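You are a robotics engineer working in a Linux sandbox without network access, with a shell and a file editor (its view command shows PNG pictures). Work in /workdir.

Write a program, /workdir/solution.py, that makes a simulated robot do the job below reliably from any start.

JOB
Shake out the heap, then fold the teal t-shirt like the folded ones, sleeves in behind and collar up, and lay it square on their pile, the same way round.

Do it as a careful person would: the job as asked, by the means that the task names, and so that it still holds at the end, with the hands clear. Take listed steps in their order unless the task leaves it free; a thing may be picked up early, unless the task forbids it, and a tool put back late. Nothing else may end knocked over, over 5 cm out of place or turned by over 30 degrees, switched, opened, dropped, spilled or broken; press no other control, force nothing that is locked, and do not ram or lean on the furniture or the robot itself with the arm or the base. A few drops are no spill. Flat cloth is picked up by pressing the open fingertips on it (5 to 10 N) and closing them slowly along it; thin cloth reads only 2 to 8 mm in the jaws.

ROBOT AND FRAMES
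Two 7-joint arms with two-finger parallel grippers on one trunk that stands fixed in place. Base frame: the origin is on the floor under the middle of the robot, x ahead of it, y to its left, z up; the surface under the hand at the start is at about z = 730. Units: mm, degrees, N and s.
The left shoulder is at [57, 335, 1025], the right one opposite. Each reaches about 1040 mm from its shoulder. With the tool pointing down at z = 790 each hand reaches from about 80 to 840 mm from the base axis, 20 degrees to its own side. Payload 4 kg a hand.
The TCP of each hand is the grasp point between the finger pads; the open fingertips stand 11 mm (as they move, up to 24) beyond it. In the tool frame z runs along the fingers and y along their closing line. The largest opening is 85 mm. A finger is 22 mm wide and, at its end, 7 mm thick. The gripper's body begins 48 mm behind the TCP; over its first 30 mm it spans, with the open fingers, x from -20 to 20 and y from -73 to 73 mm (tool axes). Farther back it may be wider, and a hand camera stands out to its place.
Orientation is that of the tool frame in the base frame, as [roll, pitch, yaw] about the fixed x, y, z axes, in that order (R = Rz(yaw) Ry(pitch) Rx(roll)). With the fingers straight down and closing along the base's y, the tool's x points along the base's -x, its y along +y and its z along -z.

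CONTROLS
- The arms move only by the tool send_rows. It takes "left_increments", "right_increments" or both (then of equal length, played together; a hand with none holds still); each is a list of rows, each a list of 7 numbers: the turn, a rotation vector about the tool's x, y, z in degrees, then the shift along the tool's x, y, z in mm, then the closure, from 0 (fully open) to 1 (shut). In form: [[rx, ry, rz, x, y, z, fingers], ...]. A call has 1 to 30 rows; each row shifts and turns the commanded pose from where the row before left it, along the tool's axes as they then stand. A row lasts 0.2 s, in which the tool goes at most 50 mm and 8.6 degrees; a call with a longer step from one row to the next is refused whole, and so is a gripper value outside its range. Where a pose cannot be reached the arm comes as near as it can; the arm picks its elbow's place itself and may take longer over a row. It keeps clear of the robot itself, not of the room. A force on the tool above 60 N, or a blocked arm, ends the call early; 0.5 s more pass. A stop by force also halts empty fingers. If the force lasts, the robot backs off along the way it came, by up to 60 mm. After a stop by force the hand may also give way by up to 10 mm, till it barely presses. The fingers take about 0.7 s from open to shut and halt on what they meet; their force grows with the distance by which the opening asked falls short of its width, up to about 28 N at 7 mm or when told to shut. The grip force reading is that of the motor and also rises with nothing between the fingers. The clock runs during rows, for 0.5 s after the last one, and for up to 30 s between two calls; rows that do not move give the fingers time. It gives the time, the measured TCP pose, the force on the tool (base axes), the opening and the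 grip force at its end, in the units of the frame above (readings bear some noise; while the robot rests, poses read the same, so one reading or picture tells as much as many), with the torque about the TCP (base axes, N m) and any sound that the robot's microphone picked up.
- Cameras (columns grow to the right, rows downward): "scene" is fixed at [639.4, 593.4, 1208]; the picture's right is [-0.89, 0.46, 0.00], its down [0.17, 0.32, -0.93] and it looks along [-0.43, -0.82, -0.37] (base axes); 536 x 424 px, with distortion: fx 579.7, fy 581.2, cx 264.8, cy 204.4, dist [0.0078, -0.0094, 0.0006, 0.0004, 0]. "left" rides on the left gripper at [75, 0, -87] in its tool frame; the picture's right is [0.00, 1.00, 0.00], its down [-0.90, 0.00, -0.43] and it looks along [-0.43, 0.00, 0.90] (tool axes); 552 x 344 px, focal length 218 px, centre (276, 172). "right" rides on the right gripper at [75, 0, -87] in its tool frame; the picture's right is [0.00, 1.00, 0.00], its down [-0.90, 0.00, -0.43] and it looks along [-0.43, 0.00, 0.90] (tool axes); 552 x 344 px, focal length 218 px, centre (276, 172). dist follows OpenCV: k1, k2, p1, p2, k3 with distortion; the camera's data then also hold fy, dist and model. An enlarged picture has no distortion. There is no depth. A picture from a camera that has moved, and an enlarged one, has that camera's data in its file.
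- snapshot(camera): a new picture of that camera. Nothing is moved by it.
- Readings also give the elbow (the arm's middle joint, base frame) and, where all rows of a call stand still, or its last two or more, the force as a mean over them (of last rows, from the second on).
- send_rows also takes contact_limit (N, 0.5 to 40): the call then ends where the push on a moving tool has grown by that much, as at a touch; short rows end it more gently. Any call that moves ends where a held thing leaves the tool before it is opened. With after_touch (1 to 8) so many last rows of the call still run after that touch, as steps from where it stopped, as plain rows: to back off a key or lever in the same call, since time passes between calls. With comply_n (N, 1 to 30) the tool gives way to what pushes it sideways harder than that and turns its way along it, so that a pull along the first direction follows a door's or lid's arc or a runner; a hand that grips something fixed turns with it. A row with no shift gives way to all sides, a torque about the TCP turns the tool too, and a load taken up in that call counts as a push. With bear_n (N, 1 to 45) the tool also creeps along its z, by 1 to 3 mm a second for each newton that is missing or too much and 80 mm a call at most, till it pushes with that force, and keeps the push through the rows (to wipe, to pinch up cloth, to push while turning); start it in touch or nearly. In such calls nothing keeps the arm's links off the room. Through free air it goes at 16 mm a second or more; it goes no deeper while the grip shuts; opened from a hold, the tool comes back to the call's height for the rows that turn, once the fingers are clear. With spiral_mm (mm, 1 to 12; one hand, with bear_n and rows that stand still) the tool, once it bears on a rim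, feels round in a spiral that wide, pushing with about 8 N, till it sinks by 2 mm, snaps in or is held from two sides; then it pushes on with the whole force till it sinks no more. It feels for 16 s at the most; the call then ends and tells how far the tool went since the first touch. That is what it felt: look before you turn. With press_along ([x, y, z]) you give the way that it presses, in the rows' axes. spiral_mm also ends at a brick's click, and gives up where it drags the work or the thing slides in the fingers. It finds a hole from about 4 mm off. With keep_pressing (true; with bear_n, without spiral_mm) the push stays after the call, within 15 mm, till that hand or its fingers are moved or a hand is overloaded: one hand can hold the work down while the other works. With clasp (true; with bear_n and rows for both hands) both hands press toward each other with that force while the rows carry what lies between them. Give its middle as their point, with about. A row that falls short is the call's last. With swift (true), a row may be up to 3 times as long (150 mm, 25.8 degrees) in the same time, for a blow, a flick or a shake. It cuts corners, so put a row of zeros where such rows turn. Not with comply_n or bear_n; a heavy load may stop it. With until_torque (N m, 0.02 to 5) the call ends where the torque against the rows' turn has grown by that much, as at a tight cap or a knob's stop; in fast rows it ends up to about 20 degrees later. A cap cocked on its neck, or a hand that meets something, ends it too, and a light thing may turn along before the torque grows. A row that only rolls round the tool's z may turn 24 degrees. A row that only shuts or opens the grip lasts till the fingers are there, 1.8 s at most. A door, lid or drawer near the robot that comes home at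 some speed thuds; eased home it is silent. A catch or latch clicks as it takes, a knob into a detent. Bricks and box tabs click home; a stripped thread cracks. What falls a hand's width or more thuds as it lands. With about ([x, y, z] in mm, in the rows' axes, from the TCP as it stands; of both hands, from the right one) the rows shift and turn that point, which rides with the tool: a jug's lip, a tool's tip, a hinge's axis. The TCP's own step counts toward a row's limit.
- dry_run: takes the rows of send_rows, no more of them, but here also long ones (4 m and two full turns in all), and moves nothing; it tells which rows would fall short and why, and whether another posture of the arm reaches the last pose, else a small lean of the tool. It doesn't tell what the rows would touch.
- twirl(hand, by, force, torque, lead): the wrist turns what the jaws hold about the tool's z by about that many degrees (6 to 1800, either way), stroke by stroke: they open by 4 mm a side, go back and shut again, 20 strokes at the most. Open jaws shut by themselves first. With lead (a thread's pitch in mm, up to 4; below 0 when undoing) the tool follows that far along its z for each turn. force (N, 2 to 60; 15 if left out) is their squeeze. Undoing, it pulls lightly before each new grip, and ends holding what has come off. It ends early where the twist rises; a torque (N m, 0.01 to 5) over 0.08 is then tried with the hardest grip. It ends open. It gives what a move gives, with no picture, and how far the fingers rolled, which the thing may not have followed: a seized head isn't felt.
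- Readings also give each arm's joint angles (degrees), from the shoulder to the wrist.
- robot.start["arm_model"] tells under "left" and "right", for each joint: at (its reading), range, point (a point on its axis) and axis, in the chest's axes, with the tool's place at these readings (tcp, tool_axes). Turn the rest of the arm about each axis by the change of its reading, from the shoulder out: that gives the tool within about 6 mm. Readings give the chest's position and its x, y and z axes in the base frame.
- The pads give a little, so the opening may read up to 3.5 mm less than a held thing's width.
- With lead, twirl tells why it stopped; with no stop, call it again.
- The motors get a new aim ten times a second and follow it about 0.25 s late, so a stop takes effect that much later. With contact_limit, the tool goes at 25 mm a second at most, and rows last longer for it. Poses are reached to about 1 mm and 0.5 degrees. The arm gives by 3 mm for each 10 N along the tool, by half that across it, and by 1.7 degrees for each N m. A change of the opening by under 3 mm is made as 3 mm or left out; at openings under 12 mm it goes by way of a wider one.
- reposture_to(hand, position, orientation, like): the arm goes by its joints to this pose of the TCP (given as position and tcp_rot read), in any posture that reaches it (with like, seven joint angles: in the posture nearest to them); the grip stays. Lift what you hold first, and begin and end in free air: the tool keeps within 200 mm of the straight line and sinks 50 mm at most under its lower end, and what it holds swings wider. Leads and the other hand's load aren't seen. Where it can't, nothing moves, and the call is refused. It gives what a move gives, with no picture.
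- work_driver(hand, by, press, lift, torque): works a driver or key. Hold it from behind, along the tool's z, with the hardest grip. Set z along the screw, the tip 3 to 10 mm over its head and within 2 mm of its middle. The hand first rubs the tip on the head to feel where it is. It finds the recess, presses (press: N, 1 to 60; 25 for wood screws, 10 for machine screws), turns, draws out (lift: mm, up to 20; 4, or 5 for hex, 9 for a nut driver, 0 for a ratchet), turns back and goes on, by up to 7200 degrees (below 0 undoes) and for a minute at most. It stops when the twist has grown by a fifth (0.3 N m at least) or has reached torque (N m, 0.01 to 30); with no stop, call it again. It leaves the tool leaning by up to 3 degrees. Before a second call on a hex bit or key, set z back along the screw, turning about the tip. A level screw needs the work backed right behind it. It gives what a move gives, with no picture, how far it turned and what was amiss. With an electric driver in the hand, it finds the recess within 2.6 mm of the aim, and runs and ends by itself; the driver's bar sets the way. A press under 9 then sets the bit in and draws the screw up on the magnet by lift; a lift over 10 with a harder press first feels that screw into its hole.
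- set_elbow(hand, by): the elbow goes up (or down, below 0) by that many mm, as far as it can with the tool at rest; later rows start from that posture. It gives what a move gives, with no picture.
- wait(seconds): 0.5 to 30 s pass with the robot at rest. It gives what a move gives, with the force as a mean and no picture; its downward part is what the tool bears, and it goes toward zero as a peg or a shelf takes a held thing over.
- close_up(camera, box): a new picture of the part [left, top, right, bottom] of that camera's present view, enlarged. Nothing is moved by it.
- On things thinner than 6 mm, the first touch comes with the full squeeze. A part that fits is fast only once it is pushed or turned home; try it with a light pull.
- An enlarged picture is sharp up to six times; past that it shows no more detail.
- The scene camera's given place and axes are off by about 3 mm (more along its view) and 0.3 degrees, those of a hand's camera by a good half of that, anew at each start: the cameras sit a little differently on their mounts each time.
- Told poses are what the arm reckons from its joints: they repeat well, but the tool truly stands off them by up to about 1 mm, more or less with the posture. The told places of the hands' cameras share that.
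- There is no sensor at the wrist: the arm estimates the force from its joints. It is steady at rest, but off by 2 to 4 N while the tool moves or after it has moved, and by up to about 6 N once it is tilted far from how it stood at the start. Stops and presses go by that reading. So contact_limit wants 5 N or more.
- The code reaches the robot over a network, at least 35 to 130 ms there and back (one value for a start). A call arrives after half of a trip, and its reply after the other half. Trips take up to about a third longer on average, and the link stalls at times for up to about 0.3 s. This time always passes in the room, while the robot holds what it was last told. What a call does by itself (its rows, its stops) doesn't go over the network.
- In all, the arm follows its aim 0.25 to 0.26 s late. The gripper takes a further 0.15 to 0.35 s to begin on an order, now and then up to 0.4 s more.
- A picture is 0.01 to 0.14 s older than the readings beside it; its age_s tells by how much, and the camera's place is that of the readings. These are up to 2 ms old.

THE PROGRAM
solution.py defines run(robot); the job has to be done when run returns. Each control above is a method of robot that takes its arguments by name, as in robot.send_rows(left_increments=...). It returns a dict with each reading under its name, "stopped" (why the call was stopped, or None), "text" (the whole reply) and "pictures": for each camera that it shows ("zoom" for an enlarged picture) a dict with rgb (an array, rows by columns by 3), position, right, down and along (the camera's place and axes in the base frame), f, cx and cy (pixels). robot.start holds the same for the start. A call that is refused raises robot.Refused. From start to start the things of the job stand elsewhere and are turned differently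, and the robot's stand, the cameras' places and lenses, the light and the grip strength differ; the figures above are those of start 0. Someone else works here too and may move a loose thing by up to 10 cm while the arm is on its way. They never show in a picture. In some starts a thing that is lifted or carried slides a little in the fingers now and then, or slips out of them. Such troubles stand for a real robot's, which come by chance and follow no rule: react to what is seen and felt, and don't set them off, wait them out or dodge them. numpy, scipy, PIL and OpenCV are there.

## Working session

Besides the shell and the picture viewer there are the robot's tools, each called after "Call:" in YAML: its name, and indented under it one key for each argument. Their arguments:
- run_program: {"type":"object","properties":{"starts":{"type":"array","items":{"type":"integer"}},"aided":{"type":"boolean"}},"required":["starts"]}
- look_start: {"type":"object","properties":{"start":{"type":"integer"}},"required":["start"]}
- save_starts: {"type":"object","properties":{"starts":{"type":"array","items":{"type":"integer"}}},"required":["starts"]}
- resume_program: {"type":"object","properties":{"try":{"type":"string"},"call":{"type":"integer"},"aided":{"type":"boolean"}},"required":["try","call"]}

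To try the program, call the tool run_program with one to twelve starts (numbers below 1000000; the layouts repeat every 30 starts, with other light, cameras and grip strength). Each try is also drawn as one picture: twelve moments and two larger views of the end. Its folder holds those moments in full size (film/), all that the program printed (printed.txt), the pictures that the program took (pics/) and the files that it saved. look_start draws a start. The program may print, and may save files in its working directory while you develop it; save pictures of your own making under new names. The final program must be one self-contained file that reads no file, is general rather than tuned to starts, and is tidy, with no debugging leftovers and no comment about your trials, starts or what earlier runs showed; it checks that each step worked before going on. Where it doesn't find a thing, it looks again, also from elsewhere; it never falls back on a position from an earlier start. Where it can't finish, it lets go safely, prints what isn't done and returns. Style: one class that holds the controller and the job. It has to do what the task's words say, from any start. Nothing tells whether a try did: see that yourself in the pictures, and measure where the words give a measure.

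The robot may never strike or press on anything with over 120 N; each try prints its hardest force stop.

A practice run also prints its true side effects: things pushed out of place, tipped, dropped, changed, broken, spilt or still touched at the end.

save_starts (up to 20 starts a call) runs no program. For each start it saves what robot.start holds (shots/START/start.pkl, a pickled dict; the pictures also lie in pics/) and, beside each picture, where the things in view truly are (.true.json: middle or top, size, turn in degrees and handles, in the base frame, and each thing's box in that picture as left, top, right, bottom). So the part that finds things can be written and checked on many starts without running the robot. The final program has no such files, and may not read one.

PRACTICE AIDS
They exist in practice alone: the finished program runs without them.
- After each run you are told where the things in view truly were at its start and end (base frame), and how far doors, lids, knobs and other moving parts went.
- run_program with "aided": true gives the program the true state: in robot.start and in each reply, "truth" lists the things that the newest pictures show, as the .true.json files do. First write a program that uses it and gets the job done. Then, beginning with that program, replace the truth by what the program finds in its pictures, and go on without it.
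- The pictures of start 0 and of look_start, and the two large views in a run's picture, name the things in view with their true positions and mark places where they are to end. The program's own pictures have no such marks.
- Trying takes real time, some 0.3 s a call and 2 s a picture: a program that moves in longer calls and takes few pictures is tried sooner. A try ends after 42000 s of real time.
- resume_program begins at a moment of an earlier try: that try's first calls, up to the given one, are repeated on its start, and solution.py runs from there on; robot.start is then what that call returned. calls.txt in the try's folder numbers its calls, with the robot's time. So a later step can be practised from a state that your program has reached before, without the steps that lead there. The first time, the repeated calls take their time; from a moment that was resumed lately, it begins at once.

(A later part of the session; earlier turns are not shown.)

View /workdir/tmp/a.png

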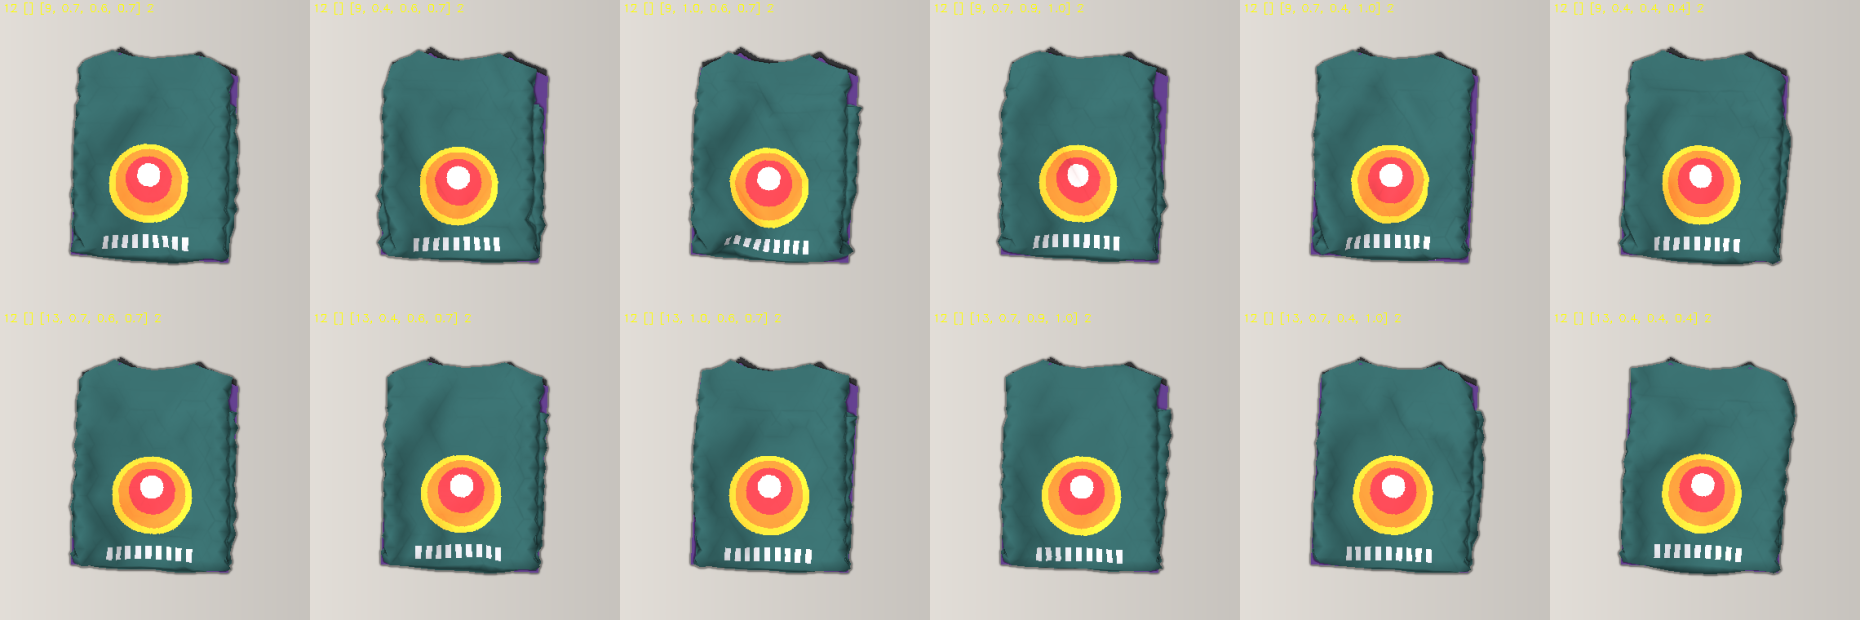

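```bash
cd /workdir; wc -l src/*.py; cat src/var.py; cat src/dev.py
```

```text
  209 src/a_base.py
  170 src/dev.py
  910 src/main.py
    4 src/var.py
 1293 total


class Var(ShirtFolder):
    pass


class Dev(Var):
    folder = "."

    def __init__(self, robot):
        import time
        self.t0, self.count, self.truth = time.time(), 0, None
        self.file = open(self.folder + "/log.txt", "a")
        super().__init__(robot)
        for name in ("lay_by_diagonal", "hang_and_trail", "hang_and_lay", "shake_out", "fold_first_side", "lay_by_shoulders", "lay_by_hem",
                     "fold_second_side", "lay_on_pile", "check_pile", "put_down", "pinch", "pat"):
            if hasattr(self, name):
                setattr(self, name, self.traced(name, getattr(self, name)))

    def log(self, *a):
        import time
        print(f"[{time.time() - self.t0:5.0f} c{self.state['clock']:6.1f}]", *a, file=self.file, flush=True)

    note = log

    def find_collar(self):
        found = super().find_collar()
        self.log("   collar", found and np.round(found))
        self.marks = np.ravel(found) if found else ()
        return found

    def report(self, *a):
        r, v = self.state, lambda x: ",".join(f"{k:.0f}" for k in x)
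        self.log(*a, *[f"| {h[0]} {v(r[h + '_position'])} e{v(self.position(h) - self.aim[h][:3])} F{v(r[h + '_wrist_force'])} w{r[h + '_grip_width']} g{r[h + '_finger_force']:.0f} q{v(r[h + '_joint angles'])} el{v(r[h + '_elbow'] - self.joints(h, self.aim[h])[2])}" for h in HANDS])
        for line in r["text"].split("\n"):
            if line.strip() and not line.startswith(("left_", "right_", "chest", "clock")) and "allow" not in line:
                self.log("     !!", line)

    def reposture(self, *a, **k):
        super().reposture(*a, **k)
        self.report("went", a[0])

    def traced(self, name, method):
        def call(*a, **k):
            import re
            self.log(">>", name, re.sub(r"np\.\w+|\.\d+", "", str(a)) if a else "")
            try:
                return method(*a, **k)
            except Exception as error:
                self.log("XX", name, repr(error))
                raise
        return call

    def send(self, *a, **k):
        rows = len(self.queue)
        try:
            super().send(*a, **k)
        finally:
            if rows: self.report(f"sent {rows}", *k)

    def look(self, *a, **k):
        super().look(*a, **k)
        self.count += 1
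        self.marks = ()
        self.dump()

    def find_pile(self):
        old = self.pile
        super().find_pile()
        if self.pile and (old is None or abs(old[0] - self.pile[0]) > 3):
            self.log("   pile middle", np.round(self.pile[0] + self.pile[1] * (CREASE + LENGTH / 2)), round(heading(self.pile[1]), 1))

    def misfit(self, shape):
        gaps, beyond = super().misfit(shape)
        self.log(f"   misfit {np.round(self.placement[0])} {heading(self.placement[1]):.0f} within12 {(np.abs(gaps) < 12).mean():.2f} within25 {(np.abs(gaps) < 25).mean():.2f} max {gaps.max():.0f} beyond {beyond:.0f} up {self.face_up()}")
        self.dump(self.on_shirt(shape[0]))
        return gaps, beyond

    def pinch(self, grips, *a):
        for hand, (place, yaw) in grips.items():
            for pad in (0.5j * JAW, -0.5j * JAW):
                ends = [tuple(int(v) for v in cell(place + (pad + e) * toward(yaw))[::-1]) for e in (11, -11)]
                cv2.line(self.image, *ends, (0, 0, 255) if hand == RIGHT else (255, 80, 0), 2)
        self.write()
        super().pinch(grips, *a)

    def dump(self, points=(), z=TABLE + 3):
        total, weight = 0, 1e-6
        clear = cv2.fillPoly(np.ones((344, 552), np.float32), [FINGERS_IN_VIEW, FINGERS_IN_VIEW * [-1, 1] + [552, 0]], 0)
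        for p in self.pictures:
            rays = np.dstack([GRID.real, GRID.imag, np.full(GRID.shape, z)]) - p["position"]
            depth = np.maximum(rays @ p["along"], 1)
            px = np.float32(np.dstack([p[c] - 0.5 + p["f"] * (rays @ p[a]) / depth for c, a in (("cx", "right"), ("cy", "down"))]))
            w = (cv2.remap(clear, px, None, cv2.INTER_LINEAR) > 0.99) * (600 / np.linalg.norm(rays, axis=2)) ** 30
            rgb = cv2.remap(np.float32(p["rgb"]), px, None, cv2.INTER_CUBIC)
            total, weight = total + w[..., None] * rgb * 225 / np.percentile(rgb, 80, axis=(0, 1)), weight + w[..., None]
        self.image = np.ascontiguousarray(np.clip(total / weight, 0, 255).astype(np.uint8)[:, :, ::-1])
        for row, column in cell(np.asarray(points, complex)).T:
            if 0 <= row < GRID.shape[0] - 1 and 0 <= column < GRID.shape[1] - 1:
                self.image[int(row + 0.5), int(column + 0.5)] = (0, 0, 255)
        for mark in getattr(self, "marks", ()):
            cv2.circle(self.image, tuple(int(v) for v in cell(mark)[::-1]), 3, (0, 255, 255), 1)
        self.write()

    def write(self):
        cv2.imwrite(f"{self.folder}/dbg_{self.count:02d}.png", self.image[::-1, ::-1])


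class Real(Dev):
    """Adds pictures during the folds, the true state and a limit of real time."""

    def __init__(self, robot):
        super().__init__(robot)
        self.folding = False
        seed = int(abs(robot.start["right_position"][0] * 10 + robot.start["left_position"][1] * 70))
        for k, (name, values) in enumerate(CHOICES.items()):
            setattr(self, name, values[np.random.RandomState(seed + k).randint(len(values))])
        self.log("choices", {name: getattr(self, name) for name in CHOICES})

    def traced(self, name, method):
        inner = super().traced(name, method)

        def call(*a, **k):
            if name in ("fold_first_side", "fold_second_side", "lay_on_pile"):
                self.folding = True
            if name in ("shake_out", "lay_by_diagonal", "put_down", "lay_by_hem", "lay_by_shoulders"):
                self.folding = False
            return inner(*a, **k)
        return call

    def snap(self, *cameras):
        for camera in cameras:
            reply = self.robot.snapshot(camera=camera)
        self.log("   snap", cameras)

    def squeeze(self, hands, *a):
        super().squeeze(hands, *a)

    def glide(self, *stops, **k):
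        if len(stops) == 25:
            self.send()
            self.snap(*HANDS, "scene")
        super().glide(*stops, **k)

    def release(self, *a, **k):
        if self.folding and self.twist:
            self.send()
            self.snap(*self.twist, "scene")
        super().release(*a, **k)

    def look(self, hands=HANDS, shift=0j):
        import time
        snapshot = self.robot.snapshot
        super().look(hands, shift)
        if len(hands) == 2:
            for thing in (self.robot.snapshot(camera="scene").get("truth") or []):
                if "teal" in thing["name"] or self.count == 1:
                    self.log("   truth", {k: v for k, v in thing.items() if k not in ("name", "box")})
            if time.time() - self.t0 > LIMIT + 1500 * self.folding:
                raise TimeoutError


def run(robot):
    import traceback
    job = Real(robot)
    try:
        job.work()
    except Exception:
        job.log(traceback.format_exc())
    job.log("end")


LIMIT = 9300
CHOICES = dict(W=(130, 134), PRESS=(8, 16), LONGEST=(660, 685), HEMSPAN=(404, 420))
```

```bash
cd /workdir; sed -n 1,420p src/main.py
```

```text
"""Shakes out a heaped t-shirt, folds it and lays it on the pile of folded ones.

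Lengths are in mm and angles in degrees. A place on the table is the complex number x + iy.
A place on a shirt is counted from its middle line at the armpits: real toward the collar,
imaginary to the side. A placement (origin, axis) turns the second into the first.
A hand's pose is [x, y, z, yaw, tilt x, tilt y, opening]: the place of its fingertips, the way
its camera stands out, the way its fingers lean from straight down, and the gap between them.
"""
import cv2
import numpy as np
from scipy import ndimage, stats
from scipy.interpolate import PchipInterpolator, interp1d
from scipy.spatial.distance import cdist
from scipy.spatial.transform import Rotation

LEFT, RIGHT = HANDS = ("left", "right")
SIDE = {LEFT: 1, RIGHT: -1}
SHOULDER = {LEFT: np.array([57.0, 335.0, 1025.0]), RIGHT: np.array([57.0, -335.0, 1025.0])}
UPPER_ARM, FOREARM, HAND, TIP = 421.0, 314.0, 334.0, 24.0
JAW, TWO_LAYERS = 40.0, 3.85
FINGERS_IN_VIEW = np.array([(0, 325), (50, 264), (108, 254), (135, 234), (174, 193), (213, 193),
                            (213, 242), (190, 298), (276, 298), (276, 344), (0, 344)])
LOOKOUTS = {LEFT: (420 + 330j, 0), RIGHT: (420 - 75j, -19)}

TABLE, PILE_TOP = 730.0, 766.0
NEAREST, RIGHTMOST, REACH = 215.0, -418.0, 922.0
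CELL = 2.0
GRID = (110 + CELL * np.arange(445))[:, None] + 1j * (-540 + CELL * np.arange(665))

HEM, CUFF, COLLAR = -394 + 230j, 116 + 345j, 282 + 70j
HALF_OUTLINE = np.array([HEM, 230j, -7 + 279j, CUFF, 222 + 174j, 250 + 136j, 268 + 84j, COLLAR, 264 + 40j])
PRINT = 35.0
HALF_WIDTH, LENGTH = 139.0, 356.0
CREASE = COLLAR.real - LENGTH


def toward(angle):
    return np.exp(1j * np.radians(angle))


def heading(way):
    return np.angle(way, deg=True)


def unit(way):
    return way / (np.abs(way) + 1e-9)


def dot(a, b):
    return (a * np.conj(b)).real


def flat(point):
    return complex(point[0], point[1])


def wrap(angle, period=360.0):
    return (angle + period / 2) % period - period / 2


def on_side(place, side):
    return complex(place.real, side * place.imag)


def line_of(right, left):
    return 90 + wrap(heading(left - right) - 90)


def evenly(corners, step):
    """Points at even steps round a polygon."""
    corners = np.r_[corners, corners[0]]
    walked = np.r_[0, np.cumsum(np.abs(np.diff(corners)) + 1e-6)]
    return np.interp(np.arange(step / 2, walked[-1], step), walked, corners)


def outline(low=-np.inf, high=np.inf, end=-np.inf):
    """Points and outward normals round the shirt, folded in at two sides and at the hem's end."""
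    corners = np.r_[HALF_OUTLINE, HALF_OUTLINE[::-1].conj()]
    points = evenly(np.maximum(corners.real, end) + 1j * np.clip(corners.imag, low, high), 6)
    return points, 1j * unit(np.roll(points, -1) - np.roll(points, 1))


def cell(places):
    index = (np.asarray(places) - GRID[0, 0]) / CELL
    return np.array([index.real, index.imag])


def sample(field, places):
    return ndimage.map_coordinates(field, cell(np.atleast_1d(places)), order=1, mode="nearest")


def signed_distance(mask):
    """Distance to the edge of a region, below zero inside it."""
    steps = ndimage.distance_transform_edt(~mask) - ndimage.distance_transform_edt(mask)
    return ndimage.gaussian_filter(CELL * (steps - 0.5 * np.sign(steps)), 1)


def slope(field, places):
    return unit(sum(way * (sample(field, places + 4 * way) - sample(field, places - 4 * way)) for way in (1, 1j)))


def largest(mask):
    labels, count = ndimage.label(mask)
    return labels == 1 + np.argmax(np.bincount(labels.ravel())[1:]) if count else mask


def enclosed(places):
    corners = np.round(cell(places)[::-1].T).astype(np.int32)
    return cv2.fillPoly(np.zeros(GRID.shape, np.uint8), [corners], 1) > 0


def pixels_of(picture, places, z):
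    """Where points at these places and heights show in a picture."""
    rays = np.dstack(np.broadcast_arrays(places.real, places.imag, z)) - picture["position"]
    depth = np.maximum(rays @ picture["along"], 1)
    return np.float32(np.dstack([picture[centre] - 0.5 + picture["f"] * (rays @ picture[axis]) / depth
                                 for centre, axis in (("cx", "right"), ("cy", "down"))]))


class ShirtFolder:
    H0, W, UIN, LIFT, SPEED, WALK, BACK, HELD = 108, 132, 41, 118, 400, 180, 245, 22
    X1, Y1, A1, Z1, X2, Y2, A2, Z2, Y3, A3, Z3, ROLL, HB, PULL, SKEW = 402, -142, -46, 100, 285, -20, -10, 72, 8, -5, 78, 430, 78, 10, 20
    HEMSPAN, INSET, EASE, REST, LATE, EARLY, SHORT, STRETCH, DEEP, STEP, WEAK, BIAS, A4, Y4 = 412, 5, 10, 1, 10, -4, 12, 55, 9, 10, 3, 0, 0, 0

    def __init__(self, robot):
        self.robot = robot
        self.state = robot.start
        self.aim = {hand: self.start_pose(hand) for hand in HANDS}
        self.queue = []
        self.twist = {}
        self.pictures = []
        self.shirt = self.distance = self.ink = None
        self.pile = self.placement = None
        self.collar_way = 0j
        self.mishaps = self.lays = 0

    # ------------------------------------------------------------------ arms

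    def position(self, hand):
        return self.state[hand + "_position"] + self.rotation(hand).apply([0, 0, TIP])

    def rotation(self, hand):
        return Rotation.from_euler("xyz", self.state[hand + "_tcp_rot"], degrees=True)

    @staticmethod
    def outward(hand, place):
        return place - flat(SHOULDER[hand])

    def start_pose(self, hand):
        position = self.position(hand)
        near = heading(self.outward(hand, flat(position))) - SIDE[hand] * self.state[hand + "_joint angles"][6]
        yaw = heading(flat(self.rotation(hand).apply([1, 0, 0])))
        return np.array([*position, near + wrap(yaw - near), 0, 0, 85])

    def lean_range(self, hand, place, z):
        """The least and the greatest outward lean of the fingers with which the arm reaches a point."""
        lean = np.arange(-40.0, 130.0, 0.25)
        out = abs(self.outward(hand, place)) - HAND * np.sin(np.radians(lean))
        up = z - SHOULDER[hand][2] + HAND * np.cos(np.radians(lean))
        span = np.hypot(out, up)
        bend = np.arccos(np.clip((FOREARM ** 2 + span ** 2 - UPPER_ARM ** 2) / (2 * FOREARM * span), -1, 1))
        wrist = np.degrees(np.arctan2(up, out) - bend) - lean + 90
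        excess = np.maximum.reduce([span - 718, 275 - span, 70 - out, 3 * (wrist - 105), 0 * lean])
        best = np.flatnonzero(excess <= excess.min())
        return lean[best[0]], lean[best[-1]]

    def frame(self, hand, pose):
        out, tilt = unit(self.outward(hand, flat(pose))), flat(pose[4:6])
        tilt += out * (np.clip(dot(tilt, out), *self.lean_range(hand, flat(pose), pose[2])) - dot(tilt, out))
        return (Rotation.from_rotvec([tilt.imag, -tilt.real, 0], degrees=True)
                * Rotation.from_euler("xz", [180, pose[3]], degrees=True))

    def joints(self, hand, pose):
        """Where foot, shoulder, elbow, wrist and fingertips are when the elbow is at its highest."""
        shoulder, wrist = SHOULDER[hand], pose[:3] - self.frame(hand, pose).apply([0, 0, HAND])
        span = np.linalg.norm(wrist - shoulder)
        way = (wrist - shoulder) / span
        along = min((UPPER_ARM ** 2 + span ** 2 - FOREARM ** 2) / (2 * span), UPPER_ARM)
        up = ([0, 0, 1] - way[2] * way) / np.hypot(way[0], way[1])
        elbow = shoulder + along * way + np.sqrt(UPPER_ARM ** 2 - along ** 2) * up
        return np.array([[*shoulder[:2], TABLE], shoulder, elbow, wrist, pose[:3]])

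    def go(self, poses):
        """Takes free hands to poses, each as soon as the other arm leaves it room."""
        self.send()
        waiting = [hand for hand, pose in poses.items() if np.abs(pose - self.aim[hand])[:6].max() > 1]
        waiting.sort(key=lambda hand: -self.clearance({**self.aim, hand: poses[hand]}))
        for hand in waiting:
            try:
                self.reposture(hand, poses[hand])
            except self.robot.Refused:
                self.glide({hand: poses[hand]})
                self.send()

    def reposture(self, hand, pose):
        """Takes a free hand to a pose by its joints, with the elbow high and a little inward."""
        frame, (_, shoulder, elbow, wrist, tip) = self.frame(hand, pose), self.joints(hand, pose)
        out = unit(flat(wrist - shoulder))
        upper, fore, tool = (np.degrees(np.arctan2(dot(flat(link), out), link[2])) for link in (elbow - shoulder, wrist - elbow, tip - wrist))
        bend = wrap(fore - upper)
        like = np.array([-SIDE[hand] * heading(out), upper, 8, bend, min(bend - 50, 0), wrap(tool - fore), SIDE[hand] * (heading(out) - pose[3])])
        self.state = self.robot.reposture_to(hand=hand, position=(tip - frame.apply([0, 0, TIP])).tolist(), like=like.tolist(),
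                                             orientation=frame.as_euler("xyz", degrees=True).tolist())
        self.aim = {**self.aim, hand: np.r_[pose[:6], self.aim[hand][6]]}

    def clearance(self, poses):
        """The least distance between the middle lines of the two arms."""
        share = np.linspace(0, 1, 8)[:, None, None]
        arms = (self.joints(hand, pose) for hand, pose in poses.items())
        return cdist(*((arm[:-1] + share * np.diff(arm, axis=0)).reshape(-1, 3) for arm in arms)).min()

    def make_room(self, poses, level=False):
        """The poses with the hands leant so that the cameras and the arms are well apart.

        With level a hand leans only about the line along which its fingers close.
        """
        poses = {hand: pose.copy() for hand, pose in poses.items()}
        if len(poses) < 2:
            return poses
        gap = flat(poses[LEFT]) - flat(poses[RIGHT])
        for hand, pose in poses.items():
            if abs(gap) < 250 and SIDE[hand] * dot(toward(pose[3]), unit(gap)) < -0.5:
                pose[4:6] += 21 * np.cos(np.radians([pose[3], pose[3] - 90]))
        hand = min(poses, key=lambda hand: poses[hand][0])
        way = unit(self.outward(hand, flat(poses[hand])))
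        if level:
            way = toward(poses[hand][3]) * np.sign(dot(way, toward(poses[hand][3])))
        for _ in range(9):
            if self.clearance(poses) > min(165, 0.9 * abs(gap)):
                break
            poses[hand][4:6] += 5 * way.real, 5 * way.imag
        return poses

    def within_reach(self, hand, places):
        """Where a hand can pinch without its wrist meeting the side wall or its own foot."""
        out = np.abs(self.outward(hand, places))
        wrist = self.outward(hand, places).imag * np.maximum(280 / out, 1) + SHOULDER[hand][1]
        return (200 < out) & (out < REACH) & (np.real(places) > NEAREST) & (wrist > RIGHTMOST)

    def room_for_both(self, places):
        return self.clearance({hand: self.pose(hand, place, TABLE + 56) for hand, place in places.items()}) > 140

    def pose(self, hand, place=None, z=None, yaw=None, tilt=0j, opening=None):
        """The hand's aimed pose with the given parts changed."""
        place = flat(self.aim[hand]) if place is None else place
        given = [place.real, place.imag, z, yaw, tilt.real, tilt.imag, opening]
        return np.array([old if new is None else new for old, new in zip(self.aim[hand], given)], float)

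    def pair(self, middle, line, span, z):
        """Poses of the two holding hands, the left one lying toward the heading line from the right one.

        A hand that comes near the pile stays above it.
        """
        places = {hand: middle + SIDE[hand] * span / 2 * toward(line) for hand in HANDS}
        return self.make_room({hand: self.pose(hand, place, max(z, self.floor(place, 50) + 8), line + self.twist[hand])
                               for hand, place in places.items()})

    def held_line(self):
        left, right = flat(self.aim[LEFT]), flat(self.aim[RIGHT])
        return (left + right) / 2, line_of(right, left), abs(left - right)

    def glide(self, *stops, speed=600.0, ease=True):
        """Queues one even move through the stops, each a dict of poses by hand."""
        keys = [self.aim]
        for stop in stops:
            keys.append({**keys[-1], **stop})
        ways = {hand: interp1d(np.linspace(0, 1, len(keys)), [key[hand] for key in keys], axis=0) for hand in HANDS}
        share = np.linspace(0, 1, len(stops) * max(3, 24 // len(stops)) + 1)
        cost = np.full(len(share) - 1, 1e-4)
        for hand, way in ways.items():
            poses = way(share)
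            frames = Rotation.concatenate([self.frame(hand, pose) for pose in poses])
            turns = np.degrees((frames[:-1].inv() * frames[1:]).magnitude())
            shifts = np.linalg.norm(np.diff(poses[:, :3], axis=0), axis=1)
            cost = np.maximum.reduce([cost, turns / (20 if speed > 200 else 7), shifts / (speed * 0.2)])
        total = np.r_[0, np.cumsum(cost)]
        rows = np.ones(max(1, int(np.ceil(total[-1] + ease - 0.05))))
        rows[[0, -1]] = 0.5 if ease else 1.0
        for at in np.interp(np.cumsum(rows) / rows.sum() * total[-1], total, share):
            self.queue.append({hand: way(at) for hand, way in ways.items()})
        self.aim = keys[-1]

    def pause(self, rows):
        self.queue += [{hand: pose.copy() for hand, pose in self.aim.items()}] * rows

    def increments(self, hand, poses):
        frame, rows = self.rotation(hand), []
        position = np.array(self.state[hand + "_position"])
        for pose in poses:
            goal = self.frame(hand, pose)
            turn = (frame.inv() * goal).as_rotvec(degrees=True)
            shift = frame.inv().apply(pose[:3] - goal.apply([0, 0, TIP]) - position)
            turn *= min(1, 25 / max(np.linalg.norm(turn), 1e-9))
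            shift *= min(1, 148 / max(np.linalg.norm(shift), 1e-9))
            rows.append([float(value) for value in (*turn, *shift, np.clip(1 - pose[6] / 85, 0, 1))])
            position, frame = position + frame.apply(shift), frame * Rotation.from_rotvec(turn, degrees=True)
        return rows

    def send(self, hands=HANDS, **options):
        """Plays the queued rows. A stop that was not asked for or a lost hold raises RuntimeError."""
        while self.queue:
            batch, self.queue = self.queue[:30], self.queue[30:]
            rows = {hand + "_increments": self.increments(hand, [row[hand] for row in batch]) for hand in hands}
            steps = np.concatenate(list(rows.values()))
            if np.linalg.norm(steps[:, :3], axis=1).max() > 8.5 or np.linalg.norm(steps[:, 3:6], axis=1).max() > 49.5:
                rows["swift"] = True
            self.state = self.robot.send_rows(**rows, **options)
            if self.state["stopped"]:
                self.queue = []
                self.aim = dict(min(batch, key=lambda row: sum(np.linalg.norm(row[hand][:3] - self.position(hand)) for hand in hands)))
                self.settle()
                if "contact_limit" not in options:
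                    raise RuntimeError(self.state["stopped"])
        self.check_hold()

    def settle(self):
        """Takes the places where the hands are as their aims."""
        self.aim = {hand: np.r_[self.position(hand), self.aim[hand][3:]] for hand in HANDS}

    def check_hold(self):
        for hand in self.twist:
            if self.state[hand + "_grip_width"] < 1.0:
                raise RuntimeError(f"the {hand} hand is empty")

    # ------------------------------------------------------------------ gripping

    def level_grip(self, hand, place, yaw):
        """The nearest yaw, and the tilt, with which both fingertips reach the table at a place."""
        out = heading(self.outward(hand, place))
        lean = np.clip(0, *self.lean_range(hand, place, TABLE + 25))
        limit = max(55 - 1.5 * abs(lean), 0) if lean else 90
        off = np.clip(wrap(yaw - out, 180), -limit, limit)
        return yaw + off - wrap(yaw - out, 180), toward(out + off) * lean / np.cos(np.radians(off))

    def off_pile(self, places):
        """How far outside the pile's edges places lie, below zero on it."""
        places = (places - self.pile[0]) / self.pile[1] - CREASE - LENGTH / 2
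        return np.maximum(np.abs(np.real(places)) - LENGTH / 2, np.abs(np.imag(places)) - HALF_WIDTH)

    def floor(self, place, margin=0.0):
        return PILE_TOP if self.off_pile(place) < margin else TABLE

    def grip_near(self, hand, place, yaw, radius=120, inset=10, track=None):
        """The place nearest to the given one where both fingertips come down on the shirt, and the yaw there.

        Their middles stay inset from the edge that they close along. With track the place is sought in that direction.
        """
        yaw = self.level_grip(hand, place, yaw)[0]
        spots = GRID[self.shirt & (np.abs(GRID - place) < radius)]
        spots = spots[self.within_reach(hand, spots) & (np.abs(self.off_pile(spots) - 12) > 32)]
        for pad in np.add.outer([inset, -inset], [0.5j * JAW + 3j, -0.5j * JAW - 3j]).flat:
            spots = spots[sample(self.distance, spots + pad * toward(yaw)) < -3 * min(self.mishaps, 3)]
        if not len(spots):
            raise RuntimeError("there is no cloth to pinch")
        aside = 5 * np.abs(((spots - place) / track).imag) if track else 0
        return spots[np.argmin(np.abs(spots - place) + aside)], yaw

    def two_grips(self, right, left, turn=0.0, **options):
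        """Grips near two places, closing across the line between them or turned from that, if the arms can take them."""
        line, places = line_of(right, left), {LEFT: left, RIGHT: right}
        try:
            grips = {hand: self.grip_near(hand, place, line + turn, **options) for hand, place in places.items()}
        except RuntimeError:
            return None
        return grips if abs(line - 90) < 112 and self.room_for_both({hand: grips[hand][0] for hand in HANDS}) else None

    def choose_turns(self, stops):
        """Half turns of the hands that suit wrists and cameras at all stops, each of (place, yaw) by hand."""
        hands = list(stops[0])

        def strain(turns):
            rolls, worst = [], 0.0
            for stop in stops:
                cameras = []
                for hand, turn in zip(hands, turns):
                    place, yaw = stop[hand]
                    cameras.append(place + 75 * toward(yaw + turn))
                    rolls.append(abs(yaw + turn - heading(self.outward(hand, place))))
                    worst = max(worst, rolls[-1], -270 - cameras[-1].imag)
                if len(cameras) == 2:
                    worst = max(worst, 245 - abs(cameras[0] - cameras[1]))
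            return max(worst, 130) + 0.1 * np.mean(rolls)

        return dict(zip(hands, min((180.0 * (np.array(turns) - 3) for turns in np.ndindex(*[7] * len(hands))), key=strain)))

    def pinch(self, grips, line=0.0, later=(), layered=()):
        """Presses the open fingertips on the cloth and shuts them. grips: (place, yaw) by hand.

        later holds (middle, line, span) of the poses that the pair of hands will pass.
        The hands in layered try again, farther in, while they hold only the top layer.
        """
        stops = [grips] + [{hand: (middle + SIDE[hand] * span / 2 * toward(turned), grips[hand][1] + turned - line) for hand in grips}
                           for middle, turned, span in later]
        turns, down = self.choose_turns(stops), {}
        for hand, (place, yaw) in grips.items():
            down[hand] = self.pose(hand, place, self.floor(place) + 9, *self.level_grip(hand, place, yaw + turns[hand]), JAW)
        self.go(self.make_room({hand: np.r_[pose[:2], TABLE + 156, pose[3:]] for hand, pose in down.items()}))
        down = self.make_room(down, level=True)
        self.glide(down, speed=300)
        self.send()
        if any(np.linalg.norm(self.position(hand)[:2] - down[hand][:2]) > 12 for hand in grips):
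            raise RuntimeError("the cloth is out of reach")
        self.twist.update({hand: down[hand][3] - line for hand in grips})
        lean = max(abs(flat(pose[4:6])) for pose in down.values())
        closing = [JAW] * (3 + int(lean / 15)) + [0.8 * JAW, 0.6 * JAW, 0.4 * JAW, 0, 0, 0]
        self.squeeze(list(grips), closing)
        for _ in range(3):
            thin = [hand for hand in layered if self.state[hand + "_grip_width"] + self.state[hand + "_finger_force"] / 50 < TWO_LAYERS]
            if thin:
                self.squeeze(thin, [JAW] * 4)
                for shift, rise in ((0, 14), (self.STEP, 0), (0, -10)):
                    self.glide({hand: self.aim[hand] + [*-SIDE[hand] * shift * np.cos(np.radians([line, line - 90])), rise, 0, 0, 0, 0] for hand in thin}, ease=False)
                self.send()
                self.squeeze(thin, closing)
        weak = [hand for hand in grips if self.state[hand + "_finger_force"] < (self.WEAK if hand in layered else 10)]
        if weak:
            self.squeeze(weak, [max(self.state[hand + "_grip_width"] for hand in weak) + 6] * 2 + [0, 0, 0])

    def squeeze(self, hands, openings):
        """Runs the fingers through these openings while they bear on the cloth."""
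```

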